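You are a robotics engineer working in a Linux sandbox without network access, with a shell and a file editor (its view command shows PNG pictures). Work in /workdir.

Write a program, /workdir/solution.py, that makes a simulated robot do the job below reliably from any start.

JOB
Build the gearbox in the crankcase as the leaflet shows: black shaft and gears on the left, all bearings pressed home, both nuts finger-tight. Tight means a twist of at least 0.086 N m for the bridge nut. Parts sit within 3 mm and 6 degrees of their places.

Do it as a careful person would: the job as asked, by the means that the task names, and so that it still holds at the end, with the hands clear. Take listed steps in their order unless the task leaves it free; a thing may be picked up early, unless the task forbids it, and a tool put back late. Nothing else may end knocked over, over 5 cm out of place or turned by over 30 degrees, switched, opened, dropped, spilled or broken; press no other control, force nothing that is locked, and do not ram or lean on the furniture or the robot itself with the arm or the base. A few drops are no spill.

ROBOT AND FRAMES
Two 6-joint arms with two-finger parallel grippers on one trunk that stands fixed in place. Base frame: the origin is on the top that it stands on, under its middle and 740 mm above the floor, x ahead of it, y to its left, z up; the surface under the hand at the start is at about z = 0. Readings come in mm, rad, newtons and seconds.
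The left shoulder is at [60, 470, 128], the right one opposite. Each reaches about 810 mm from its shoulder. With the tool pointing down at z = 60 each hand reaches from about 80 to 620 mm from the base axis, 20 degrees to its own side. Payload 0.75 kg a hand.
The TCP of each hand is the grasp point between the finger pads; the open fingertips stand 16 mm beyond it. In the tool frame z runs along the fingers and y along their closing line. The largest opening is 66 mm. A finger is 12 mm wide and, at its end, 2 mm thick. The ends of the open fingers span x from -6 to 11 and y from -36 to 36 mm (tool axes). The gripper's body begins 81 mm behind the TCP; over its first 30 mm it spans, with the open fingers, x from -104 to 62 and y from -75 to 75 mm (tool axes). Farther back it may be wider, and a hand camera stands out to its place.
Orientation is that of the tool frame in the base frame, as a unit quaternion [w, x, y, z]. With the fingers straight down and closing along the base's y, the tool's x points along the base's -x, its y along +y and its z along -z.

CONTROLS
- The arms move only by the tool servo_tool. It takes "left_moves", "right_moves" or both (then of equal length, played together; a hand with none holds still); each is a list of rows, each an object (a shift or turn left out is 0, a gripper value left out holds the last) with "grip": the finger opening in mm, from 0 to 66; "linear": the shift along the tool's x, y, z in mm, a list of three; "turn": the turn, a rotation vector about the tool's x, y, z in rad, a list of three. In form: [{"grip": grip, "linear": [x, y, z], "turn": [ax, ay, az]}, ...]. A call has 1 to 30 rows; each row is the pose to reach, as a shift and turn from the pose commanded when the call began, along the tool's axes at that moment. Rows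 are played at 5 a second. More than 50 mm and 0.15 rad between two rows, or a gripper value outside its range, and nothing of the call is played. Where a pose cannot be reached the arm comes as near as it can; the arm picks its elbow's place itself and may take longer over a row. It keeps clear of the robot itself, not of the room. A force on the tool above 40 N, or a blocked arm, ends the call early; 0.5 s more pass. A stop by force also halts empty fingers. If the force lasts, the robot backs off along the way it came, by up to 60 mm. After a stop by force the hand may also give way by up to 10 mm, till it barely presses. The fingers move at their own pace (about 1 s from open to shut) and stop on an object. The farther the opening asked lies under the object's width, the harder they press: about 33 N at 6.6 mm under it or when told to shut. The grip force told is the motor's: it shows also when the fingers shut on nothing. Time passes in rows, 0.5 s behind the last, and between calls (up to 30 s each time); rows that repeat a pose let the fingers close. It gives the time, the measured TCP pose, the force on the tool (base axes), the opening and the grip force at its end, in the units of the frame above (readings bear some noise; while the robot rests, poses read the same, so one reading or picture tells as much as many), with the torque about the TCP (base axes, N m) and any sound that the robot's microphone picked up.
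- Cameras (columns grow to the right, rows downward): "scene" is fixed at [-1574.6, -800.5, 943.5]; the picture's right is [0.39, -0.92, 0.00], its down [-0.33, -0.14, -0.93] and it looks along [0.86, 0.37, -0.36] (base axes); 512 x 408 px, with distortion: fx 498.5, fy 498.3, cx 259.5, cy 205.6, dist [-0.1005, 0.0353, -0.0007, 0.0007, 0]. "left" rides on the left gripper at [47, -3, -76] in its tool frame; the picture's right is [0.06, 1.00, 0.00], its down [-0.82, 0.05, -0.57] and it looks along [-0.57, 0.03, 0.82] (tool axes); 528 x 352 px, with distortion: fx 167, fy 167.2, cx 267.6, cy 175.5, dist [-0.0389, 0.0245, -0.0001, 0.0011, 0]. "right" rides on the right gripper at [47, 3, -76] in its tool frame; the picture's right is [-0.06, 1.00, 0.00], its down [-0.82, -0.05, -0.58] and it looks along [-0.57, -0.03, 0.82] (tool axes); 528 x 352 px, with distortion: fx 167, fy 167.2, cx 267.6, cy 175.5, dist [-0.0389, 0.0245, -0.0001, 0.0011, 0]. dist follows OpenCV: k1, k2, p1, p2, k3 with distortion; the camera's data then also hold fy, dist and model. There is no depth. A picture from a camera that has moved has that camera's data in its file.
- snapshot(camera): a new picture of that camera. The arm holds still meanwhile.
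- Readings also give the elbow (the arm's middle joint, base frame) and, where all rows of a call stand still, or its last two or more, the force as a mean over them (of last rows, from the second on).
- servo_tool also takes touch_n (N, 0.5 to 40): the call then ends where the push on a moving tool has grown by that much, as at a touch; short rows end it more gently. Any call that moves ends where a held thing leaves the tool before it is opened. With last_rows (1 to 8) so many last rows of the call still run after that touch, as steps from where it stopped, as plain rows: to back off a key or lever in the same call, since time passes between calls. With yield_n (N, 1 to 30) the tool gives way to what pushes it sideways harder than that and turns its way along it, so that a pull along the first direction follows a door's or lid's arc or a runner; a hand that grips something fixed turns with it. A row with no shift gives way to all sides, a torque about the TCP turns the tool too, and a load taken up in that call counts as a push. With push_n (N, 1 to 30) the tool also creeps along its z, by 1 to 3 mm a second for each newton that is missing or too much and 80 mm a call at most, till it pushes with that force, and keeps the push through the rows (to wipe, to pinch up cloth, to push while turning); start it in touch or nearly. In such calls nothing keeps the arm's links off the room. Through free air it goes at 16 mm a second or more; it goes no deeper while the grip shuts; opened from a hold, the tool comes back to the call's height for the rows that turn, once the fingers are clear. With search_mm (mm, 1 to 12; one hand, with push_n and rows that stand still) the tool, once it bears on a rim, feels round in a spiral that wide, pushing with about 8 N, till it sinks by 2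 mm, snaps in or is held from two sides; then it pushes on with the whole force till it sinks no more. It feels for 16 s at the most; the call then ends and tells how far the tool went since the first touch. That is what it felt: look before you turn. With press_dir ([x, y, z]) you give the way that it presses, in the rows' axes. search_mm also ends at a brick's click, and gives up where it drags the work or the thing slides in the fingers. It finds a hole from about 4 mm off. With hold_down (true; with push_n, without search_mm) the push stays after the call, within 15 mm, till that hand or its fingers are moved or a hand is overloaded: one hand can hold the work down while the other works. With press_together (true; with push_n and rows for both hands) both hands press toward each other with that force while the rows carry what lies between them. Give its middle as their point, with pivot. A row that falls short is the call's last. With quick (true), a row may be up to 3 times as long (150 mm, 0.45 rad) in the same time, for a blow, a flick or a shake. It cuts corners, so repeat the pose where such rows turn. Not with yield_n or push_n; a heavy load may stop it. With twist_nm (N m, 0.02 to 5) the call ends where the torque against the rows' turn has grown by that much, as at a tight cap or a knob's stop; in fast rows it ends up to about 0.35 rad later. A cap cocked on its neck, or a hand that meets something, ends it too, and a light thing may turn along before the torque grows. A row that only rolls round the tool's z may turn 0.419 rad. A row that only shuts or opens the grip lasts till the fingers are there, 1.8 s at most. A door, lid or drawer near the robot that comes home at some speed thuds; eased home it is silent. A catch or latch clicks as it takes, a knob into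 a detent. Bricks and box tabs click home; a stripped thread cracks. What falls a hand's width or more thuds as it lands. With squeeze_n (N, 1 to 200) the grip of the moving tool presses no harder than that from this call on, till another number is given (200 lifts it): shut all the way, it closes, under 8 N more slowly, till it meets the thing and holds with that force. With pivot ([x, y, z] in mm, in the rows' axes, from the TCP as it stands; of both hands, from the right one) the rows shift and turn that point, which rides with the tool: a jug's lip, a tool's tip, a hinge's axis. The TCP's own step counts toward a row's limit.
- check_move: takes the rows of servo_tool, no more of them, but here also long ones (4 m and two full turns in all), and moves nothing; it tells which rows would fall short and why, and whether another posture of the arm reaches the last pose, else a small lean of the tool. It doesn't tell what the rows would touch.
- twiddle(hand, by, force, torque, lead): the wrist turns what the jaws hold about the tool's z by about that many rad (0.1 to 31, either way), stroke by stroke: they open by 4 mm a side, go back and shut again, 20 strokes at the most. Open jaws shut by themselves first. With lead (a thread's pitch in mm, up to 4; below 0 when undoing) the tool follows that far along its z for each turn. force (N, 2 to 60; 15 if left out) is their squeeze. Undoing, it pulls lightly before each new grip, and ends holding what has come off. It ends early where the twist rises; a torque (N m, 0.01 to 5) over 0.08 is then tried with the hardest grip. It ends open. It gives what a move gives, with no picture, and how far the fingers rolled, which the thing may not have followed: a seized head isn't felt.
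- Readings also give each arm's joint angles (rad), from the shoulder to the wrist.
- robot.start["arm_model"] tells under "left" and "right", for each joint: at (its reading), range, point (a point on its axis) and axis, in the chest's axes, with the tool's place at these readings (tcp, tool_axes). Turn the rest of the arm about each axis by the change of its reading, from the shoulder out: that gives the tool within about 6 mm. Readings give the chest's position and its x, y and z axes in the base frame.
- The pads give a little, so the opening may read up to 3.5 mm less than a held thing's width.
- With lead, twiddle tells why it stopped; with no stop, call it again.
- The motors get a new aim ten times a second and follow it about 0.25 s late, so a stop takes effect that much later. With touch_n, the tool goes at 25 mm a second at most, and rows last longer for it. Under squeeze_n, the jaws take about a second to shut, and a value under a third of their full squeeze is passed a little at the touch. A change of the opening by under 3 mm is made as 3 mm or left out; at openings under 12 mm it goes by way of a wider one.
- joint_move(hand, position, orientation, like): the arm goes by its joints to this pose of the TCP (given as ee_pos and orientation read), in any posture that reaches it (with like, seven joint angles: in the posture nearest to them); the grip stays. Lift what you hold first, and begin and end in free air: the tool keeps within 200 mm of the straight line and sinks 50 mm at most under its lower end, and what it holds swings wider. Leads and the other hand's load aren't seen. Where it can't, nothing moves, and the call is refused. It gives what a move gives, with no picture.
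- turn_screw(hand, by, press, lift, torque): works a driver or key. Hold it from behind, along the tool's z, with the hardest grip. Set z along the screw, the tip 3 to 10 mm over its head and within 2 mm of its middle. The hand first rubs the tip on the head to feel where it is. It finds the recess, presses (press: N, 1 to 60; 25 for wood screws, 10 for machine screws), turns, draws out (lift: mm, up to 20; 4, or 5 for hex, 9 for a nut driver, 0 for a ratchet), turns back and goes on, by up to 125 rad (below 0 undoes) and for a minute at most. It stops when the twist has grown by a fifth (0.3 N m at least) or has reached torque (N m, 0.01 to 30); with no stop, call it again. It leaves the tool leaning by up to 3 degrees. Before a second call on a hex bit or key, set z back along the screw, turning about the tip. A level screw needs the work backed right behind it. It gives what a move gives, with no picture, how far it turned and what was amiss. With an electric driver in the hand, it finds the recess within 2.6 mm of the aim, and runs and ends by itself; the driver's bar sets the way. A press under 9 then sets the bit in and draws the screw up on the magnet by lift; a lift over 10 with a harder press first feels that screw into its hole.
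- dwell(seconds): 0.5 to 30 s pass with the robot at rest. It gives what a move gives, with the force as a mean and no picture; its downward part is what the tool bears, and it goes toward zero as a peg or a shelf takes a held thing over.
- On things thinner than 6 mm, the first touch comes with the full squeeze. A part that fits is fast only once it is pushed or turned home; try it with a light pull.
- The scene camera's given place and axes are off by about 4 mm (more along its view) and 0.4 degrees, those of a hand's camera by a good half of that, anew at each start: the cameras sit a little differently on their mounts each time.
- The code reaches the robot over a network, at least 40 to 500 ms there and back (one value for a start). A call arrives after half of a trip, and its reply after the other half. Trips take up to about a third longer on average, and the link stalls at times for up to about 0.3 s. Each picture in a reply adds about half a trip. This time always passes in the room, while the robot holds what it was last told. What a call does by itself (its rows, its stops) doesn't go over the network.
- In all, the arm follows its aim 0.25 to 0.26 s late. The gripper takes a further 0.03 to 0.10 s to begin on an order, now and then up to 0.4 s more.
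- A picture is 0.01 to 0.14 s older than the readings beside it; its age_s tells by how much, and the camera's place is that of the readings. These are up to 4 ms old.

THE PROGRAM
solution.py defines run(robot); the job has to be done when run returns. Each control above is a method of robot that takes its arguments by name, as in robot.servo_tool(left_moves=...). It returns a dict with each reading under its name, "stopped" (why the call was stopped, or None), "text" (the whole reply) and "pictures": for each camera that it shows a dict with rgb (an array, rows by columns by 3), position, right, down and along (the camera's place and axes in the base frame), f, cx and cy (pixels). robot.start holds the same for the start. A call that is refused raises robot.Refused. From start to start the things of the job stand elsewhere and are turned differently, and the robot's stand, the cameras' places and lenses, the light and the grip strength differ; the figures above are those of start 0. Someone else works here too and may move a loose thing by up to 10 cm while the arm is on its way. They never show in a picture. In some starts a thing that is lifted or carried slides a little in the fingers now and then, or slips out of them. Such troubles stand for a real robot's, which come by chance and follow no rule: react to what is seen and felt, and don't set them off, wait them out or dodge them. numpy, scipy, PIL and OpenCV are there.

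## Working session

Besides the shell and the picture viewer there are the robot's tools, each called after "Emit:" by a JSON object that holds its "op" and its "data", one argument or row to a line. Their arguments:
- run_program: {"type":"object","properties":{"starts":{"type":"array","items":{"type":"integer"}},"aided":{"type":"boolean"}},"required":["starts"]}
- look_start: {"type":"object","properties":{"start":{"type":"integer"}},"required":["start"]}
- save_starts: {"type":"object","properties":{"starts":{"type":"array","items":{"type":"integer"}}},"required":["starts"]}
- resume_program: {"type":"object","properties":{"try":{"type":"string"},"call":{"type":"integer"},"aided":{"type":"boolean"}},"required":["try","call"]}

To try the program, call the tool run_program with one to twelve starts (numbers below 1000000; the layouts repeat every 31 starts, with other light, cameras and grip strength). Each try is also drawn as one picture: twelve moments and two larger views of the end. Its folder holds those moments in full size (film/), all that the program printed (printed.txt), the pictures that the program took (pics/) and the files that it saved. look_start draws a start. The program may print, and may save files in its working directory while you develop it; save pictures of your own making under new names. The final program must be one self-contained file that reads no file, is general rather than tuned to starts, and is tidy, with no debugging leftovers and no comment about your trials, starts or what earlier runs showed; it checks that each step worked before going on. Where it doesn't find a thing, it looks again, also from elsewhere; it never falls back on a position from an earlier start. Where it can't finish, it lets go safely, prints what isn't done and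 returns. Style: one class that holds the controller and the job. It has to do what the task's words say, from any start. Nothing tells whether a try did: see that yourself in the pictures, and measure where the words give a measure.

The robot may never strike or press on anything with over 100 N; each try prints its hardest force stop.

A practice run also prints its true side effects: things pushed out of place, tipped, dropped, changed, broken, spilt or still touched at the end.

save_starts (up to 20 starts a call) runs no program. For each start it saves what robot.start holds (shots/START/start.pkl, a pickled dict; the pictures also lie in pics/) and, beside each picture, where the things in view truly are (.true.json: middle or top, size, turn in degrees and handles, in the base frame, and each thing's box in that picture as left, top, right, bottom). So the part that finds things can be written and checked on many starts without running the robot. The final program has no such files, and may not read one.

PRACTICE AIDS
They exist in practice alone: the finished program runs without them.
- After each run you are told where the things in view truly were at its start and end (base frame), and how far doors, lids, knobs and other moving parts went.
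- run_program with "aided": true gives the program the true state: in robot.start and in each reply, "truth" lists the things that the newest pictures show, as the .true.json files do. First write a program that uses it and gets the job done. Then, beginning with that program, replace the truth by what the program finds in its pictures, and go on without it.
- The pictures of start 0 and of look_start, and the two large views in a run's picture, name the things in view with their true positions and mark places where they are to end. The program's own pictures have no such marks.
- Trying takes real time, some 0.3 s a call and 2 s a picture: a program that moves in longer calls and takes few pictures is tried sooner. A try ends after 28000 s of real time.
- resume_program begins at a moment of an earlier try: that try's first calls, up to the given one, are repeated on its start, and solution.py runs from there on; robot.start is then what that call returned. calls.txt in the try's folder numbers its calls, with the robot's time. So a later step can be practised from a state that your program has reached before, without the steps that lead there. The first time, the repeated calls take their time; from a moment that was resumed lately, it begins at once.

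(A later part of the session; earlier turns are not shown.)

Emit:
{"op": "run_program", "data": {
  "starts": [2,4,7,11,12,13,15,16,17,19,0,9],
  "aided": true
}}

```text
start 2: the program ran to its end; ended at 1478 s after 542 calls; force stops 0; side effects: none; picture: runs/048_start2/film.png
truly, at the start (base frame, mm): main shaft middle [565.0, 411.0, 42.0], turned -143.0 degrees; output shaft middle [412.0, 331.0, 56.0], turned -88.0 degrees; white ringed silver gear middle [234.0, -130.0, 6.0], turned -73.0 degrees; red ringed black gear middle [171.0, 328.0, 6.0], turned 68.0 degrees; red ringed silver gear middle [335.0, -2.0, 6.0], turned -151.0 degrees; yellow ringed black gear middle [112.0, 337.0, 6.0], turned 1.0 degrees; yellow ringed silver gear middle [128.0, -18.0, 6.0], turned 145.0 degrees; blue ringed black gear middle [178.0, 167.0, 6.0], turned -73.0 degrees; blue ringed silver gear middle [255.0, -239.0, 6.0], turned -49.0 degrees; brass spacer middle [412.0, 465.0, 4.0], turned 101.0 degrees; brass spacer middle [361.0, 470.0, 4.0], turned 2.0 degrees; bearing bridge middle [441.0, -205.0, 5.0], turned 39.0 degrees; front sprocket middle [144.0, -260.0, 6.0], turned 107.0 degrees; large bearing middle [253.0, 312.0, 5.0], turned 114.0 degrees; large bearing middle [332.0, 329.0, 5.0], turned -164.0 degrees; small bearing middle [317.0, 417.0, 4.0], turned -158.0 degrees
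truly, at the end (base frame, mm): main shaft middle [565.0, 411.0, 42.0], turned -143.0 degrees; output shaft middle [237.0, 152.0, 39.0], turned 11.0 degrees; white ringed silver gear middle [234.0, -130.0, 6.0], turned -73.0 degrees; red ringed black gear middle [171.0, 328.0, 6.0], turned 68.0 degrees; red ringed silver gear middle [335.0, -2.0, 6.0], turned -151.0 degrees; yellow ringed black gear middle [112.0, 337.0, 6.0], turned 1.0 degrees; yellow ringed silver gear middle [128.0, -18.0, 6.0], turned 145.0 degrees; blue ringed black gear middle [178.0, 167.0, 6.0], turned -73.0 degrees; blue ringed silver gear middle [255.0, -239.0, 6.0], turned -49.0 degrees; bearing bridge middle [441.0, -205.0, 5.0], turned 39.0 degrees; front sprocket middle [144.0, -260.0, 6.0], turned 107.0 degrees; small bearing middle [317.0, 417.0, 4.0], turned -158.0 degrees; bridge nut middle [328.0, -180.0, 5.0], turned 19.0 degrees; bridge nut middle [337.0, -345.0, 5.0], turned 28.0 degrees; shaft board middle [408.0, 367.0, 8.0], turned -91.0 degrees; box of nitrile gloves middle [656.0, -380.0, 33.0], turned -95.0 degrees
Trying again: the large bearing has stuck on its way in.
Trying again: the output shaft does not show in its place.
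Trying again: the output shaft was not found.
Trying again: the output shaft cannot be reached.
Trying again: the output shaft was not found.
Not fitted: output shaft, main shaft, white gear, red silver gear, red black gear, yellow silver gear, yellow black gear, blue silver gear, blue black gear, spacer, spacer, bridge, small bearing, small bearing, nut, nut, sprocket.

start 4: the program ran to its end; ended at 1690 s after 953 calls; force stops 0; side effects: none; picture: runs/048_start4/film.png
truly, at the start (base frame, mm): main shaft middle [342.0, 293.0, 17.0], turned -79.0 degrees; output shaft middle [434.0, 242.0, 56.0], turned -84.0 degrees; white ringed silver gear middle [138.0, -14.0, 6.0], turned -20.0 degrees; red ringed black gear middle [150.0, 351.0, 6.0], turned 170.0 degrees; red ringed silver gear middle [425.0, -40.0, 6.0], turned -31.0 degrees; yellow ringed black gear middle [197.0, 580.0, 6.0], turned 93.0 degrees; yellow ringed silver gear middle [338.0, -6.0, 6.0], turned -87.0 degrees; blue ringed black gear middle [85.0, 265.0, 6.0], turned -136.0 degrees; blue ringed silver gear middle [224.0, -66.0, 6.0], turned -77.0 degrees; brass spacer middle [336.0, 641.0, 4.0], turned -102.0 degrees; bearing bridge middle [503.0, -238.0, 5.0], turned 119.0 degrees; front sprocket middle [145.0, 91.0, 6.0], turned -103.0 degrees; large bearing middle [316.0, 294.0, 5.0], turned -122.0 degrees; large bearing middle [292.0, 360.0, 5.0], turned 144.0 degrees; small bearing middle [290.0, 431.0, 4.0], turned 55.0 degrees; bridge nut middle [278.0, -156.0, 5.0], turned 166.0 degrees
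truly, at the end (base frame, mm): main shaft middle [398.0, 403.0, 12.0], turned -74.0 degrees; output shaft middle [276.0, 129.0, 80.0], turned -175.0 degrees; white ringed silver gear middle [276.0, 129.0, 49.0], turned -35.0 degrees; red ringed silver gear middle [276.0, 129.0, 61.0], turned -50.0 degrees; yellow ringed silver gear middle [338.0, -6.0, 6.0], turned -87.0 degrees; blue ringed black gear middle [85.0, 265.0, 6.0], turned -136.0 degrees; blue ringed silver gear middle [224.0, -66.0, 6.0], turned -77.0 degrees; brass spacer middle [517.0, 514.0, 4.0], turned 38.0 degrees; bearing bridge middle [503.0, -238.0, 5.0], turned 119.0 degrees; front sprocket middle [145.0, 91.0, 6.0], turned -103.0 degrees; small bearing middle [290.0, 431.0, 4.0], turned 55.0 degrees; bridge nut middle [278.0, -156.0, 5.0], turned 166.0 degrees; bridge nut middle [331.0, -251.0, 5.0], turned -87.0 degrees; shaft board middle [430.0, 278.0, 8.0], turned -85.0 degrees; box of nitrile gloves middle [656.0, -380.0, 33.0], turned -95.0 degrees; leaflet middle [598.0, 147.0, 133.0], turned -86.0 degrees
Trying again: the main shaft does not go in.
Trying again: the main shaft does not go in.
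Trying again: the main shaft slipped out of the fingers.
Trying again: the red black gear does not show in its place.
Trying again: the red black gear was not found.
Trying again: the red black gear was not found.
Trying again: the red black gear was not found.
Not fitted: red black gear, yellow silver gear, yellow black gear, blue silver gear, blue black gear, spacer, spacer, bridge, small bearing, small bearing, nut, nut, sprocket.

start 7: the program ran to its end; ended at 1437 s after 907 calls; force stops 0; side effects: none; picture: runs/048_start7/film.png
truly, at the start (base frame, mm): main shaft middle [427.0, 387.0, 49.0], turned -109.0 degrees; output shaft middle [405.0, 320.0, 56.0], turned -109.0 degrees; white ringed silver gear middle [255.0, -113.0, 6.0], turned -100.0 degrees; red ringed black gear middle [235.0, 356.0, 6.0], turned 57.0 degrees; red ringed silver gear middle [439.0, 14.0, 6.0], turned 131.0 degrees; yellow ringed black gear middle [251.0, 546.0, 6.0], turned 176.0 degrees; yellow ringed silver gear middle [212.0, -13.0, 6.0], turned -67.0 degrees; blue ringed black gear middle [121.0, 296.0, 6.0], turned -53.0 degrees; blue ringed silver gear middle [167.0, -174.0, 6.0], turned -172.0 degrees; brass spacer middle [477.0, 503.0, 4.0], turned 61.0 degrees; bearing bridge middle [220.0, -355.0, 5.0], turned -176.0 degrees; front sprocket middle [541.0, -181.0, 6.0], turned -100.0 degrees; large bearing middle [308.0, 330.0, 5.0], turned -32.0 degrees; large bearing middle [265.0, 419.0, 5.0], turned -112.0 degrees; small bearing middle [321.0, 455.0, 4.0], turned 3.0 degrees; bridge nut middle [372.0, -176.0, 5.0], turned 149.0 degrees
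truly, at the end (base frame, mm): main shaft middle [276.0, 171.0, 73.0], turned 172.0 degrees; output shaft middle [276.0, 130.0, 80.0], turned -162.0 degrees; white ringed silver gear middle [276.0, 130.0, 49.0], turned -80.0 degrees; red ringed silver gear middle [276.0, 130.0, 61.0], turned 117.0 degrees; yellow ringed silver gear middle [276.0, 129.0, 73.0], turned -35.0 degrees; blue ringed black gear middle [276.0, 170.0, 85.0], turned -23.0 degrees; blue ringed silver gear middle [276.0, 130.0, 85.0], turned -159.0 degrees; bearing bridge middle [276.0, 150.0, 105.0], turned 90.0 degrees; front sprocket middle [276.0, 129.0, 118.0], turned -39.0 degrees; small bearing middle [276.0, 171.0, 108.0], turned -53.0 degrees; bridge nut middle [276.0, 68.0, 115.0], turned 89.0 degrees; shaft board middle [415.0, 354.0, 8.0], turned -109.0 degrees; box of nitrile gloves middle [656.0, -380.0, 33.0], turned -95.0 degrees; leaflet middle [629.0, 198.0, 133.0], turned -90.0 degrees
Trying again: the large bearing has stuck on its way in.
Trying again: the blue silver gear is not where it was.
Trying again: the spacer is not in its place.
The gearbox is built.

start 11: the program ran to its end; ended at 1448 s after 828 calls; force stops 0; side effects: none; picture: runs/048_start11/film.png
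truly, at the start (base frame, mm): main shaft middle [397.0, 170.0, 49.0], turned -91.0 degrees; output shaft middle [396.0, 100.0, 56.0], turned -91.0 degrees; white ringed silver gear middle [260.0, -326.0, 6.0], turned -97.0 degrees; red ringed black gear middle [230.0, 123.0, 6.0], turned -58.0 degrees; red ringed silver gear middle [299.0, -228.0, 6.0], turned -114.0 degrees; yellow ringed black gear middle [207.0, 362.0, 6.0], turned -123.0 degrees; yellow ringed silver gear middle [151.0, -63.0, 6.0], turned 55.0 degrees; blue ringed black gear middle [137.0, 127.0, 6.0], turned 14.0 degrees; blue ringed silver gear middle [60.0, -338.0, 6.0], turned -115.0 degrees; brass spacer middle [200.0, 297.0, 4.0], turned 169.0 degrees; brass spacer middle [415.0, 248.0, 4.0], turned 76.0 degrees; bearing bridge middle [508.0, -420.0, 5.0], turned -83.0 degrees; front sprocket middle [302.0, -508.0, 6.0], turned 168.0 degrees; large bearing middle [320.0, 94.0, 5.0], turned -36.0 degrees; large bearing middle [240.0, 216.0, 5.0], turned 176.0 degrees; small bearing middle [324.0, 200.0, 4.0], turned 175.0 degrees
truly, at the end (base frame, mm): main shaft middle [276.0, -29.0, 73.0], turned -129.0 degrees; white ringed silver gear middle [276.0, -71.0, 49.0], turned -94.0 degrees; red ringed silver gear middle [276.0, -71.0, 61.0], turned -109.0 degrees; yellow ringed silver gear middle [276.0, -71.0, 73.0], turned 103.0 degrees; blue ringed black gear middle [276.0, -29.0, 85.0], turned 20.0 degrees; blue ringed silver gear middle [276.0, -71.0, 85.0], turned -157.0 degrees; bearing bridge middle [276.0, -50.0, 105.0], turned 90.0 degrees; front sprocket middle [276.0, -71.0, 118.0], turned -69.0 degrees; small bearing middle [276.0, -30.0, 108.0], turned 101.0 degrees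; bridge nut middle [276.0, 32.0, 115.0], turned -36.0 degrees; small bearing middle [276.0, -71.0, 108.0], turned 89.0 degrees; bridge nut middle [276.0, -132.0, 115.0], turned 122.0 degrees; shaft board middle [396.0, 135.0, 8.0], turned -90.0 degrees; box of nitrile gloves middle [656.0, -580.0, 33.0], turned -95.0 degrees
The gearbox is built.

start 12: the program ran to its end; ended at 2502 s after 1368 calls; force stops 0; side effects: gb sprocket is still touched; picture: runs/048_start12/film.png
truly, at the start (base frame, mm): main shaft middle [513.0, 306.0, 42.0], turned -141.0 degrees; output shaft middle [379.0, 249.0, 56.0], turned -93.0 degrees; white ringed silver gear middle [204.0, -146.0, 6.0], turned 151.0 degrees; red ringed black gear middle [204.0, 357.0, 6.0], turned 21.0 degrees; red ringed silver gear middle [401.0, -109.0, 6.0], turned -96.0 degrees; yellow ringed black gear middle [268.0, 461.0, 6.0], turned 2.0 degrees; yellow ringed silver gear middle [304.0, -113.0, 6.0], turned 101.0 degrees; blue ringed black gear middle [73.0, 187.0, 6.0], turned 50.0 degrees; blue ringed silver gear middle [174.0, -254.0, 6.0], turned 150.0 degrees; brass spacer middle [144.0, 249.0, 4.0], turned -50.0 degrees; bearing bridge middle [507.0, -243.0, 5.0], turned -1.0 degrees; front sprocket middle [375.0, -354.0, 6.0], turned 71.0 degrees; large bearing middle [227.0, 270.0, 5.0], turned -117.0 degrees; large bearing middle [315.0, 349.0, 5.0], turned -116.0 degrees; small bearing middle [421.0, 432.0, 4.0], turned -115.0 degrees; bridge nut middle [291.0, -240.0, 5.0], turned -179.0 degrees
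truly, at the end (base frame, mm): main shaft middle [276.0, 121.0, 73.0], turned 165.0 degrees; output shaft middle [276.0, 80.0, 80.0], turned 122.0 degrees; white ringed silver gear middle [276.0, 79.0, 49.0], turned 150.0 degrees; red ringed silver gear middle [276.0, 79.0, 61.0], turned -29.0 degrees; yellow ringed silver gear middle [276.0, 79.0, 73.0], turned 97.0 degrees; blue ringed black gear middle [276.0, 121.0, 85.0], turned 99.0 degrees; blue ringed silver gear middle [276.0, 79.0, 85.0], turned 134.0 degrees; bearing bridge middle [276.0, 100.0, 105.0], turned 90.0 degrees; front sprocket middle [274.0, 82.0, 136.0], turned 156.0 degrees; small bearing middle [276.0, 121.0, 108.0], turned 170.0 degrees; bridge nut middle [276.0, 18.0, 115.0], turned -152.0 degrees; small bearing middle [276.0, 80.0, 108.0], turned -44.0 degrees; bridge nut middle [276.0, 182.0, 115.0], turned 23.0 degrees; shaft board middle [380.0, 284.0, 8.0], turned -94.0 degrees; leaflet middle [546.0, 29.0, 133.0], turned -89.0 degrees; box of nitrile gloves middle [656.0, -430.0, 33.0], turned -95.0 degrees
Trying again: the blue black gear is not where it was.
Trying again: the nut was missed.
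Trying again: the nut was missed.
Trying again: the sprocket is not where it was.
]
          ~~~~~~~~~~^^^^^^^^^^^^^^^^^^^^^^^^^^^^^
  File "/workdir/gearbox.py", line 1049, in lower
    self.play(arm, [np.where(still, held, angles + ways * DEAD_BAND)], **{"stride": 10, **options})
    ~~~~~~~~~^^^^^^^^^^^^^^^^^^^^^^^^^^^^^^^^^^^^^^^^^^^^^^^^^^^^^^^^^^^^^^^^^^^^^^^^^^^^^^^^^^^^^^
  File "/workdir/gearbox.py", line 987, in play
    stopped = self.call("servo_tool", **{arm.side + "_moves": rows}, **options)
  File "/workdir/dev.py", line 17, in call
    if s.robot.t>s.cap: raise SystemExit('time cap')
                        ^^^^^^^^^^^^^^^^^^^^^^^^^^^^
SystemExit: time cap

start 13: the program ran to its end; ended at 711 s after 364 calls; force stops 4, the hardest at 50 N; side effects: none; picture: runs/048_start13/film.png
truly, at the start (base frame, mm): main shaft middle [405.0, 359.0, 49.0], turned -97.0 degrees; output shaft middle [397.0, 289.0, 56.0], turned -97.0 degrees; white ringed silver gear middle [335.0, -57.0, 6.0], turned 5.0 degrees; red ringed black gear middle [183.0, 379.0, 6.0], turned -172.0 degrees; red ringed silver gear middle [383.0, 94.0, 6.0], turned 61.0 degrees; yellow ringed black gear middle [116.0, 595.0, 6.0], turned -78.0 degrees; yellow ringed silver gear middle [229.0, -23.0, 6.0], turned 80.0 degrees; blue ringed black gear middle [132.0, 224.0, 6.0], turned 32.0 degrees; blue ringed silver gear middle [249.0, -106.0, 6.0], turned -177.0 degrees; brass spacer middle [397.0, 623.0, 4.0], turned 1.0 degrees; brass spacer middle [274.0, 297.0, 4.0], turned -107.0 degrees; bearing bridge middle [557.0, -152.0, 5.0], turned -22.0 degrees; front sprocket middle [131.0, 45.0, 6.0], turned 87.0 degrees; large bearing middle [330.0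, 294.0, 5.0], turned -114.0 degrees; large bearing middle [339.0, 411.0, 5.0], turned 175.0 degrees; small bearing middle [418.0, 452.0, 4.0], turned -92.0 degrees
truly, at the end (base frame, mm): main shaft middle [276.0, 170.0, 73.0], turned -172.0 degrees; output shaft middle [276.0, 129.0, 81.0], turned -95.0 degrees; white ringed silver gear middle [276.0, 129.0, 50.0], turned 9.0 degrees; red ringed black gear middle [183.0, 379.0, 6.0], turned -172.0 degrees; red ringed silver gear middle [276.0, 129.0, 62.0], turned 46.0 degrees; yellow ringed silver gear middle [229.0, -23.0, 6.0], turned 80.0 degrees; blue ringed black gear middle [132.0, 224.0, 6.0], turned 32.0 degrees; blue ringed silver gear middle [249.0, -106.0, 6.0], turned -177.0 degrees; brass spacer middle [274.0, 297.0, 4.0], turned -107.0 degrees; bearing bridge middle [557.0, -152.0, 5.0], turned -22.0 degrees; front sprocket middle [131.0, 45.0, 6.0], turned 87.0 degrees; large bearing middle [276.0, 171.0, 35.0], turned -129.0 degrees; small bearing middle [418.0, 452.0, 4.0], turned -92.0 degrees; bridge nut middle [402.0, -242.0, 5.0], turned -26.0 degrees; small bearing middle [406.0, 545.0, 4.0], turned -128.0 degrees; bridge nut middle [375.0, -144.0, 5.0], turned -172.0 degrees
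Trying again: the red silver gear is not where it was.
Trying again: the way to the red black gear is blocked.
Trying again: the way to the red black gear is blocked.
Trying again: the way to the red black gear is blocked.
Trying again: the way to the red black gear is blocked.
Not fitted: red black gear, yellow silver gear, yellow black gear, blue silver gear, blue black gear, spacer, spacer, bridge, small bearing, small bearing, nut, nut, sprocket.

start 15: the program ran to its end; ended at 2118 s after 1135 calls; force stops 0; side effects: none; picture: runs/048_start15/film.png
truly, at the start (base frame, mm): main shaft middle [407.0, 408.0, 11.0], turned -155.0 degrees; output shaft middle [378.0, 238.0, 56.0], turned -84.0 degrees; white ringed silver gear middle [43.0, -104.0, 6.0], turned -114.0 degrees; red ringed black gear middle [166.0, 351.0, 6.0], turned -63.0 degrees; red ringed silver gear middle [264.0, -76.0, 6.0], turned -144.0 degrees; yellow ringed black gear middle [265.0, 470.0, 6.0], turned 80.0 degrees; yellow ringed silver gear middle [171.0, -73.0, 6.0], turned -47.0 degrees; blue ringed black gear middle [54.0, 222.0, 6.0], turned 52.0 degrees; blue ringed silver gear middle [19.0, -191.0, 6.0], turned -132.0 degrees; brass spacer middle [198.0, 538.0, 4.0], turned 110.0 degrees; brass spacer middle [462.0, 339.0, 4.0], turned -121.0 degrees; bearing bridge middle [313.0, -420.0, 5.0], turned -130.0 degrees; front sprocket middle [359.0, -133.0, 6.0], turned -64.0 degrees; large bearing middle [229.0, 280.0, 5.0], turned -141.0 degrees; large bearing middle [164.0, 263.0, 5.0], turned -119.0 degrees; small bearing middle [191.0, 444.0, 4.0], turned 122.0 degrees
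truly, at the end (base frame, mm): main shaft middle [226.0, 121.0, 74.0], turned -25.0 degrees; white ringed silver gear middle [226.0, 79.0, 50.0], turned -107.0 degrees; red ringed silver gear middle [226.0, 79.0, 62.0], turned -111.0 degrees; yellow ringed silver gear middle [226.0, 79.0, 74.0], turned -36.0 degrees; blue ringed black gear middle [226.0, 121.0, 86.0], turned 66.0 degrees; blue ringed silver gear middle [226.0, 79.0, 86.0], turned -157.0 degrees; bearing bridge middle [313.0, -420.0, 5.0], turned -130.0 degrees; front sprocket middle [359.0, -133.0, 6.0], turned -64.0 degrees; bridge nut middle [211.0, -286.0, 5.0], turned -130.0 degrees; small bearing middle [373.0, 486.0, 4.0], turned 85.0 degrees; bridge nut middle [421.0, -298.0, 5.0], turned 141.0 degrees; shaft board middle [375.0, 273.0, 8.0], turned -85.0 degrees; box of nitrile gloves middle [606.0, -430.0, 33.0], turned -95.0 degrees
Trying again: the blue silver gear is not where it was.
Trying again: the left arm is at the end of its reach.
Trying again: the spacer slipped out of the fingers.
Trying again: the spacer was not found.
Trying again: the spacer was not found.
Trying again: the spacer was not found.
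Trying again: the spacer was not found.
Not fitted: spacer, bridge, small bearing, small bearing, nut, nut, sprocket.

start 16: the program ran to its end; ended at 1559 s after 824 calls; force stops 0; side effects: none; picture: runs/048_start16/film.png
truly, at the start (base frame, mm): main shaft middle [403.0, 176.0, 42.0], turned -81.0 degrees; output shaft middle [467.0, 31.0, 56.0], turned -57.0 degrees; white ringed silver gear middle [25.0, -289.0, 6.0], turned 174.0 degrees; red ringed black gear middle [148.0, 150.0, 6.0], turned 39.0 degrees; red ringed silver gear middle [337.0, -253.0, 6.0], turned 100.0 degrees; yellow ringed black gear middle [150.0, 318.0, 6.0], turned 49.0 degrees; yellow ringed silver gear middle [153.0, -191.0, 6.0], turned 94.0 degrees; blue ringed black gear middle [86.0, 28.0, 6.0], turned 79.0 degrees; blue ringed silver gear middle [175.0, -331.0, 6.0], turned -20.0 degrees; brass spacer middle [393.0, 277.0, 4.0], turned -162.0 degrees; brass spacer middle [186.0, 246.0, 4.0], turned -12.0 degrees; bearing bridge middle [544.0, -338.0, 5.0], turned 148.0 degrees; front sprocket middle [406.0, -170.0, 6.0], turned 84.0 degrees; large bearing middle [164.0, 69.0, 5.0], turned -142.0 degrees; large bearing middle [345.0, 202.0, 5.0], turned -149.0 degrees; small bearing middle [228.0, 140.0, 4.0], turned 37.0 degrees
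truly, at the end (base frame, mm): main shaft middle [276.0, -29.0, 73.0], turned -126.0 degrees; output shaft middle [276.0, -71.0, 80.0], turned -73.0 degrees; white ringed silver gear middle [276.0, -70.0, 49.0], turned 99.0 degrees; red ringed silver gear middle [276.0, -70.0, 61.0], turned 101.0 degrees; yellow ringed silver gear middle [276.0, -71.0, 73.0], turned 106.0 degrees; blue ringed black gear middle [276.0, -29.0, 85.0], turned 114.0 degrees; blue ringed silver gear middle [276.0, -71.0, 85.0], turned 25.0 degrees; bearing bridge middle [276.0, -50.0, 105.0], turned -90.0 degrees; front sprocket middle [276.0, -70.0, 118.0], turned 168.0 degrees; small bearing middle [276.0, -70.0, 108.0], turned 96.0 degrees; bridge nut middle [276.0, 32.0, 115.0], turned -99.0 degrees; small bearing middle [276.0, -29.0, 108.0], turned -45.0 degrees; bridge nut middle [276.0, -132.0, 115.0], turned 108.0 degrees; box of nitrile gloves middle [656.0, -580.0, 33.0], turned -95.0 degrees
Trying again: the small bearing is not where it was.
The gearbox is built.

start 17: the program ran to its end; ended at 1485 s after 879 calls; force stops 0; side effects: none; picture: runs/048_start17/film.png
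truly, at the start (base frame, mm): main shaft middle [248.0, 165.0, 42.0], turned -170.0 degrees; output shaft middle [406.0, 132.0, 56.0], turned -90.0 degrees; white ringed silver gear middle [271.0, -376.0, 6.0], turned -88.0 degrees; red ringed black gear middle [91.0, 199.0, 6.0], turned -143.0 degrees; red ringed silver gear middle [398.0, -102.0, 6.0], turned -162.0 degrees; yellow ringed black gear middle [92.0, 306.0, 6.0], turned 57.0 degrees; yellow ringed silver gear middle [247.0, -291.0, 6.0], turned -165.0 degrees; blue ringed black gear middle [122.0, -32.0, 6.0], turned 33.0 degrees; blue ringed silver gear middle [54.0, -309.0, 6.0], turned 6.0 degrees; brass spacer middle [391.0, 325.0, 4.0], turned -160.0 degrees; brass spacer middle [514.0, 78.0, 4.0], turned -91.0 degrees; bearing bridge middle [410.0, -303.0, 5.0], turned -98.0 degrees; front sprocket middle [360.0, -508.0, 6.0], turned -9.0 degrees; large bearing middle [321.0, 108.0, 5.0], turned -128.0 degrees; large bearing middle [191.0, 148.0, 5.0], turned -175.0 degrees; small bearing middle [218.0, 275.0, 4.0], turned -61.0 degrees
truly, at the end (base frame, mm): main shaft middle [276.0, -29.0, 73.0], turned 159.0 degrees; white ringed silver gear middle [276.0, -71.0, 49.0], turned -98.0 degrees; red ringed silver gear middle [276.0, -71.0, 61.0], turned 169.0 degrees; yellow ringed silver gear middle [276.0, -71.0, 73.0], turned 162.0 degrees; blue ringed silver gear middle [276.0, -71.0, 85.0], turned -12.0 degrees; bearing bridge middle [276.0, -50.0, 105.0], turned -90.0 degrees; front sprocket middle [276.0, -70.0, 118.0], turned 91.0 degrees; small bearing middle [276.0, -71.0, 108.0], turned 14.0 degrees; bridge nut middle [276.0, -132.0, 115.0], turned -33.0 degrees; small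 bearing middle [276.0, -30.0, 108.0], turned 177.0 degrees; bridge nut middle [276.0, 32.0, 115.0], turned -75.0 degrees; shaft board middle [404.0, 168.0, 8.0], turned -91.0 degrees; leaflet middle [581.0, -170.0, 133.0], turned -86.0 degrees; box of nitrile gloves middle [656.0, -580.0, 33.0], turned -95.0 degrees
Trying again: the nut slipped out of the fingers.
The gearbox is built.

start 19: the program ran to its end; ended at 1904 s after 895 calls; force stops 0; side effects: none; picture: runs/048_start19/film.png
truly, at the start (base frame, mm): main shaft middle [556.0, 163.0, 42.0], turned -100.0 degrees; output shaft middle [391.0, 178.0, 56.0], turned -93.0 degrees; white ringed silver gear middle [260.0, -236.0, 6.0], turned -115.0 degrees; red ringed black gear middle [262.0, 172.0, 6.0], turned -38.0 degrees; red ringed silver gear middle [388.0, -136.0, 6.0], turned 180.0 degrees; yellow ringed black gear middle [97.0, 232.0, 6.0], turned 38.0 degrees; yellow ringed silver gear middle [122.0, -128.0, 6.0], turned 100.0 degrees; blue ringed black gear middle [182.0, 29.0, 6.0], turned -115.0 degrees; blue ringed silver gear middle [296.0, -331.0, 6.0], turned 1.0 degrees; bearing bridge middle [475.0, -517.0, 5.0], turned 147.0 degrees; front sprocket middle [400.0, -274.0, 6.0], turned 104.0 degrees; large bearing middle [254.0, 112.0, 5.0], turned -169.0 degrees; large bearing middle [194.0, 123.0, 5.0], turned -140.0 degrees; small bearing middle [334.0, 166.0, 4.0], turned -66.0 degrees; bridge nut middle [177.0, -404.0, 5.0], turned 133.0 degrees; small bearing middle [458.0, 312.0, 4.0], turned 156.0 degrees
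truly, at the end (base frame, mm): main shaft middle [276.0, -29.0, 73.0], turned -142.0 degrees; white ringed silver gear middle [276.0, -71.0, 49.0], turned -100.0 degrees; red ringed silver gear middle [276.0, -71.0, 61.0], turned 83.0 degrees; yellow ringed silver gear middle [276.0, -71.0, 73.0], turned 110.0 degrees; blue ringed silver gear middle [276.0, -71.0, 85.0], turned -14.0 degrees; bearing bridge middle [276.0, -50.0, 105.0], turned -90.0 degrees; front sprocket middle [276.0, -70.0, 118.0], turned 134.0 degrees; small bearing middle [276.0, -30.0, 108.0], turned -157.0 degrees; bridge nut middle [276.0, 32.0, 115.0], turned -12.0 degrees; bridge nut middle [276.0, -132.0, 115.0], turned -95.0 degrees; shaft board middle [393.0, 213.0, 8.0], turned -93.0 degrees; box of nitrile gloves middle [656.0, -580.0, 33.0], turned -95.0 degrees; leaflet middle [566.0, -88.0, 133.0], turned -90.0 degrees
The gearbox is built.

start 0: the program ran to its end; ended at 1578 s after 928 calls; force stops 0; side effects: none; picture: runs/048_start0/film.png
truly, at the start (base frame, mm): main shaft middle [478.0, 319.0, 11.0], turned -140.0 degrees; output shaft middle [383.0, 286.0, 56.0], turned -110.0 degrees; white ringed silver gear middle [237.0, -201.0, 6.0], turned -66.0 degrees; red ringed black gear middle [101.0, 276.0, 6.0], turned -24.0 degrees; red ringed silver gear middle [332.0, -123.0, 6.0], turned 61.0 degrees; yellow ringed black gear middle [173.0, 338.0, 6.0], turned -66.0 degrees; yellow ringed silver gear middle [109.0, -86.0, 6.0], turned 36.0 degrees; blue ringed black gear middle [180.0, 157.0, 6.0], turned -98.0 degrees; blue ringed silver gear middle [131.0, -212.0, 6.0], turned 152.0 degrees; brass spacer middle [445.0, 445.0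, 4.0], turned 50.0 degrees; bearing bridge middle [453.0, -185.0, 5.0], turned -56.0 degrees; front sprocket middle [220.0, -433.0, 6.0], turned -29.0 degrees; large bearing middle [315.0, 194.0, 5.0], turned -180.0 degrees; large bearing middle [302.0, 271.0, 5.0], turned -106.0 degrees; small bearing middle [243.0, 305.0, 4.0], turned 94.0 degrees; bridge nut middle [332.0, -279.0, 5.0], turned -106.0 degrees
truly, at the end (base frame, mm): main shaft middle [276.0, 70.0, 73.0], turned -166.0 degrees; output shaft middle [276.0, 29.0, 80.0], turned -138.0 degrees; white ringed silver gear middle [276.0, 29.0, 49.0], turned -35.0 degrees; red ringed silver gear middle [276.0, 29.0, 61.0], turned 61.0 degrees; yellow ringed silver gear middle [276.0, 29.0, 73.0], turned 51.0 degrees; blue ringed black gear middle [276.0, 70.0, 85.0], turned -157.0 degrees; blue ringed silver gear middle [276.0, 29.0, 85.0], turned 153.0 degrees; bearing bridge middle [276.0, 50.0, 105.0], turned -90.0 degrees; front sprocket middle [275.0, 30.0, 118.0], turned 165.0 degrees; bridge nut middle [276.0, -32.0, 115.0], turned -95.0 degrees; small bearing middle [276.0, 70.0, 108.0], turned -94.0 degrees; shaft board middle [394.0, 319.0, 8.0], turned -110.0 degrees; box of nitrile gloves middle [656.0, -480.0, 33.0], turned -95.0 degrees; leaflet middle [616.0, 138.0, 133.0], turned -87.0 degrees
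Trying again: the large bearing slipped out of the fingers.
Trying again: the large bearing has stuck on its way in.
Trying again: the large bearing was missed.
Trying again: the main shaft is not where it was.
Trying again: the nut does not tighten.
The gearbox is built.

start 9: the program ran to its end; ended at 2503 s after 1281 calls; force stops 0; side effects: none; picture: runs/048_start9/film.png
truly, at the start (base frame, mm): main shaft middle [458.0, 228.0, 42.0], turned 139.0 degrees; output shaft middle [400.0, 192.0, 56.0], turned -85.0 degrees; white ringed silver gear middle [172.0, -199.0, 6.0], turned 105.0 degrees; red ringed black gear middle [185.0, 271.0, 6.0], turned 82.0 degrees; red ringed silver gear middle [270.0, -266.0, 6.0], turned 116.0 degrees; yellow ringed black gear middle [46.0, 223.0, 6.0], turned -19.0 degrees; yellow ringed silver gear middle [293.0, -140.0, 6.0], turned -106.0 degrees; blue ringed black gear middle [148.0, 170.0, 6.0], turned 159.0 degrees; blue ringed silver gear middle [125.0, -281.0, 6.0], turned -164.0 degrees; brass spacer middle [248.0, 341.0, 4.0], turned -30.0 degrees; bearing bridge middle [415.0, -422.0, 5.0], turned -174.0 degrees; front sprocket middle [192.0, -450.0, 6.0], turned 143.0 degrees; large bearing middle [286.0, 144.0, 5.0], turned -138.0 degrees; large bearing middle [324.0, 242.0, 5.0], turned -77.0 degrees; small bearing middle [321.0, 309.0, 4.0], turned 5.0 degrees; bridge nut middle [437.0, -308.0, 5.0], turned -112.0 degrees
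truly, at the end (base frame, mm): white ringed silver gear middle [276.0, -20.0, 49.0], turned 104.0 degrees; red ringed silver gear middle [276.0, -21.0, 61.0], turned 134.0 degrees; yellow ringed silver gear middle [276.0, -21.0, 73.0], turned -136.0 degrees; blue ringed black gear middle [276.0, 21.0, 85.0], turned 145.0 degrees; blue ringed silver gear middle [276.0, -21.0, 85.0], turned -132.0 degrees; bearing bridge middle [276.0, 0.0, 105.0], turned -90.0 degrees; front sprocket middle [277.0, -30.0, 130.0], turned -158.0 degrees; shaft board middle [397.0, 228.0, 8.0], turned -85.0 degrees; peg board middle [274.0, -1075.0, 8.0], turned -180.0 degrees
Trying again: the large bearing has stuck on its way in.
Trying again: the large bearing slipped out of the fingers.
Trying again: the sprocket does not show in its place.
Trying again: the sprocket was not found.
Trying again: the sprocket was not found.
/gearbox.py", line 1022, in steer
    stopped = self.shift(arm, goal, via=via, **options)
  File "/workdir/gearbox.py", line 1017, in shift
    return self.play(arm, [*via, start + lead, angles + load + lead], **options)
           ~~~~~~~~~^^^^^^^^^^^^^^^^^^^^^^^^^^^^^^^^^^^^^^^^^^^^^^^^^^^^^^^^^^^^
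  File "/workdir/gearbox.py", line 987, in play
    stopped = self.call("servo_tool", **{arm.side + "_moves": rows}, **options)
  File "/workdir/dev.py", line 17, in call
    if s.robot.t>s.cap: raise SystemExit('time cap')
                        ^^^^^^^^^^^^^^^^^^^^^^^^^^^^
SystemExit: time cap
```

```bash
cd /workdir && awk '/BEGIN fit output/{c++} c==1' runs/048_start2/log.txt | grep -v look_at | cut -c1-230 | head -30; echo; awk '/BEGIN fit main/{c++} c>=1' runs/048_start4/log.txt | grep -v look_at | cut -c1-210 | head -75
```

```text
172 t=351 BEGIN fit output shaft -21
172 t=351 take left output shaft [412.2 323.8  56. ] tilt 0 yaw -0 grip yaw -0.79 lean 0.15
182 t=366   width 10.8
184 t=369   held NOT SEEN mid [  0.1 -19.  106.3] [([270.0, 158.0, 78.0], 40, -141.0)]
192 t=378   sink to -0.4 of 0.5 [0.3 0.  2.3] [-0.6 -0.2]
195 t=382   inspect None
198 t=386   inspect None
201 t=390   inspect None
204 t=394   inspect None
207 t=399   inspect None
211 t=408   inspect None
211 t=408 FAILURE the output shaft does not show in its place [([237.0, 152.0, 39.0], 92, 11.0)]

200 t=396 BEGIN fit main shaft 21
200 t=396 take left main shaft [389.9 419.4  11.3] tilt 97 yaw -160 grip yaw 0.00 lean 1.00
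208 t=412   width 16.0
211 t=419   held [ 1.1 -0.2 -1.1] [-0.3 -3.1  0.5] mid [-3.1 24.6 98.1] [([273.0, 175.0, 98.0], 1, -52.0)]
217 t=426   sink to 9.2 of 0.5 [ 3.   1.1 12.8] [ 0.9 -0.9]
219 t=427   held [ 0.1 -0.  -0.2] [-0.  -0.3  0. ] mid [ 1.  19.6 87.8] [([277.0, 170.0, 88.0], 2, -52.0)]
225 t=434   sink to 9.2 of 0.5 [ 2.4 -0.1  7.8] [ 1.  -0.6]
227 t=436   held [-0.1 -0.   0.2] [ 0.   0.3 -0. ] mid [ 0.8 21.  92.2] [([277.0, 171.0, 92.0], 3, -52.0)]
233 t=442   sink to 9.3 of 0.5 [0.5 1.8 7.9] [ 0.2 -1.2]
235 t=443   held [ 0.  -0.  -0.1] [-0.  -0.2  0. ] mid [ 1.9 20.4 89.9] [([278.0, 171.0, 90.0], 3, -52.0)]
241 t=450   sink to 9.3 of 0.5 [ 3.  -1.4  5.2] [ 0.8 -1.2]
243 t=452   held [-0. -0.  0.] [-0.   0.1  0. ] mid [ 1.  20.1 90.4] [([277.0, 171.0, 91.0], 3, -52.0)]
249 t=458   sink to 9.3 of 0.5 [2.3 0.1 7.4] [ 0.  -0.6]
251 t=459   held [-0.1  0.   0.1] [ 0.   0.1 -0. ] mid [ 0.2 22.4 91. ] [([276.0, 173.0, 91.0], 3, -52.0)]
257 t=466   sink to 9.2 of 0.5 [ 0.9 -0.5  6.4] [-0.9 -0.5]
259 t=468   held [-0.2 -0.   0.2] [-0.   0.3  0. ] mid [ 0.4 19.9 92.4] [([277.0, 170.0, 92.0], 2, -52.0)]
265 t=474   sink to 9.1 of 0.5 [0.3 1.5 8.7] [-0.2  0.3]
267 t=476   held [ 0.  0. -0.] [ 0.  -0.1 -0. ] mid [ 0.7 22.7 90.6] [([277.0, 173.0, 91.0], 2, -52.0)]
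272 t=481   sink to 9.4 of 0.5 [-1.5  1.5  7.4] [ 1.1 -0.8]
274 t=483   held [ 0.1 -0.  -0.1] [-0.  -0.2  0. ] mid [ 4.  22.9 90.7] [([280.0, 173.0, 91.0], 2, -52.0)]
279 t=488   sink to 9.1 of 0.5 [-1.9  2.1 11.4] [ 0.7 -0.5]
281 t=490   held [-0.1 -0.   0.1] [-0.   0.2  0. ] mid [-0.7 19.7 89.7] [([276.0, 170.0, 90.0], 3, -52.0)]
286 t=496   sink to 9.4 of 0.5 [1.9 0.2 8.3] [-0.7  0.4]
288 t=497   held [ 0.1 -0.  -0.1] [-0.  -0.2  0. ] mid [ 1.3 19.9 88.9] [([278.0, 170.0, 89.0], 3, -52.0)]
295 t=505   sink to 9.3 of 0.5 [-1.5  2.1 11.7] [-1.  -0.3]
297 t=506   held [-0.1  0.   0.2] [ 0.   0.3 -0. ] mid [-1.6 23.1 89.7] [([275.0, 173.0, 90.0], 3, -52.0)]
298 t=508 FAILURE the main shaft does not go in [([276.0, 173.0, 96.0], 3, -52.0)]
298 t=508 put_down left main shaft [420.  420.   11.3] tilt 97 yaw -159
301 t=515   held [-0.1  0.  -0.4] [ 0.  -0.6 -0.1] mid [144.8 264.9  48.7] [([422.0, 414.0, 49.0], 98, -74.0)]
303 t=518   sink to 1.0 of -0.5 [1.5 0.2 6.3] [ 0.3 -0.7]
305 t=522 BEGIN fit main shaft 21
305 t=522 take left main shaft [420.1 419.9  11.3] tilt 97 yaw -159 grip yaw 0.00 lean 1.00
312 t=531   width 16.0
315 t=538   held [ 1.5 -0.2 -0.8] [-0.2 -3.5  0.4] mid [  2.7  20.5 100.4] [([279.0, 171.0, 101.0], 0, -46.0)]
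320 t=544   sink to 9.2 of 0.5 [ 4.6 -0.3 13.1] [-0.2 -0.9]
322 t=545   held [ 0.1 -0.  -0.2] [-0.  -0.5  0. ] mid [ 1.  20.6 88.7] [([277.0, 171.0, 89.0], 3, -46.0)]
329 t=553   sink to 9.1 of 0.5 [-6.3  5.7  6.6] [-0.5 -0.1]
331 t=554   held [ 0. -0. -0.] [-0.  -0.1  0. ] mid [ 1.3 20.8 90.3] [([277.0, 171.0, 91.0], 3, -47.0)]
336 t=560   sink to 9.1 of 0.5 [1.5 0.7 9. ] [-0.1 -0.1]
338 t=561   held [-0.2 -0.   0.2] [-0.   0.4  0. ] mid [ 1.2 21.7 89.9] [([277.0, 172.0, 90.0], 4, -47.0)]
344 t=568   sink to 9.1 of 0.5 [ 2.2 -0.3  8.9] [-0.2  0.1]
346 t=569   held [-0.1  0.   0.1] [ 0.   0.2 -0. ] mid [-1.  22.  89.3] [([275.0, 172.0, 90.0], 3, -46.0)]
351 t=575   sink to 9.2 of 0.5 [1.8 2.2 9.8] [-0.6 -0.2]
353 t=576   held [-0.1  0.   0.1] [ 0.   0.1 -0. ] mid [-0.1 21.8 90.6] [([276.0, 172.0, 91.0], 3, -46.0)]
360 t=584   sink to 9.3 of 0.5 [ 4.7 -0.5  9.4] [ 0.1 -0.8]
362 t=585   held [-0. -0. -0.] [-0.  -0.   0.1] mid [-0.  20.2 90.3] [([276.0, 171.0, 91.0], 2, -46.0)]
367 t=591   sink to 9.2 of 0.5 [ 6.4 -2.3  7.9] [ 1. -0.]
369 t=592   held [-0.1  0.   0.1] [ 0.   0.3 -0. ] mid [ 0.2 21.4 92.8] [([277.0, 172.0, 93.0], 2, -46.0)]
374 t=598   sink to 9.4 of 0.5 [0.6 0.2 7.7] [ 1.1 -0.4]
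376 t=599   held [-0. -0.  0.] [-0. -0.  0.] mid [ 3.8 22.6 89.7] [([280.0, 173.0, 90.0], 3, -47.0)]
383 t=607   sink to 8.3 of 0.5 [-8.5  7.5  7. ] [-0.9  0. ]
385 t=608   held [-0.  0.  0.] [ 0.  0. -0.] mid [-1.3 18.2 89.5] [([275.0, 169.0, 89.0], 3, -46.0)]
391 t=615   sink to 9.2 of 0.5 [ 1.7 -0.1 10.1] [-1.2  0.2]
393 t=616   held [-0.  0.  0.] [ 0.  0. -0.] mid [ 0.5 20.8 89.4] [([277.0, 171.0, 89.0], 3, -46.0)]
399 t=623   sink to 9.4 of 0.5 [-1.7  2.5  8.9] [-0.  0.]
401 t=625   held [-0.1  0.   0.1] [-0.   0.1  0. ] mid [-1.6 23.5 90.9] [([275.0, 174.0, 91.0], 3, -46.0)]
402 t=626 FAILURE the main shaft does not go in [([276.0, 173.0, 97.0], 3, -46.0)]
402 t=626 put_down left main shaft [420.  420.   11.3] tilt 97 yaw -159
405 t=634   held [-0.4 -0.   0.2] [-0.   0.7 -0. ] mid [146.5 268.2  48.5] [([424.0, 417.0, 49.0], 99, -74.0)]
407 t=637   sink to -0.6 of -0.5 [-5.6  1.5  5.1] [-2.  -0.1]
409 t=640 BEGIN fit main shaft 21
409 t=640 take left main shaft [417.8 420.3  11.3] tilt 97 yaw -159 grip yaw 0.00 lean 1.00
416 STOPPED servo_tool stopped in row 6 (left hand): the held thing left the tool; the commanded pose is now the measured one
416 t=650 FAILURE the main shaft slipped out of the fingers [([398.0, 403.0, 12.0], 97, -74.0)]
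416 t=650 BEGIN fit main shaft 21
420 t=658   inspect None
423 t=662   inspect (array([ 0. , -0. , -0.2]), 'tilt 0')
426 t=666   inspect (array([ 0. , -0. , -0.5]), 'tilt 0')
426 t=666 OK fit main shaft 21 cpu 1 [([398.0, 403.0, 12.0], 97, -74.0)]
426 STATE ('fit', 'white gear', -21) t=666
426 t=666 BEGIN fit white gear -21
426 t=666 take left white gear [138.3 -13.1   6. ] tilt 0 yaw 0 grip yaw -0.79 lean 0.15
433 t=678   width 60.5
435 t=681   held [-0.3 -0.  -0. ] [ 0.  -0.1  0. ] mid [ -2.  -19.7 143.9] [([274.0, 130.0, 144.0], 1, -35.0)]
453 t=700   sink to 0.1 of 0.5 [ 1.2 -1.6  2.2] [-0.  -0.3]
```

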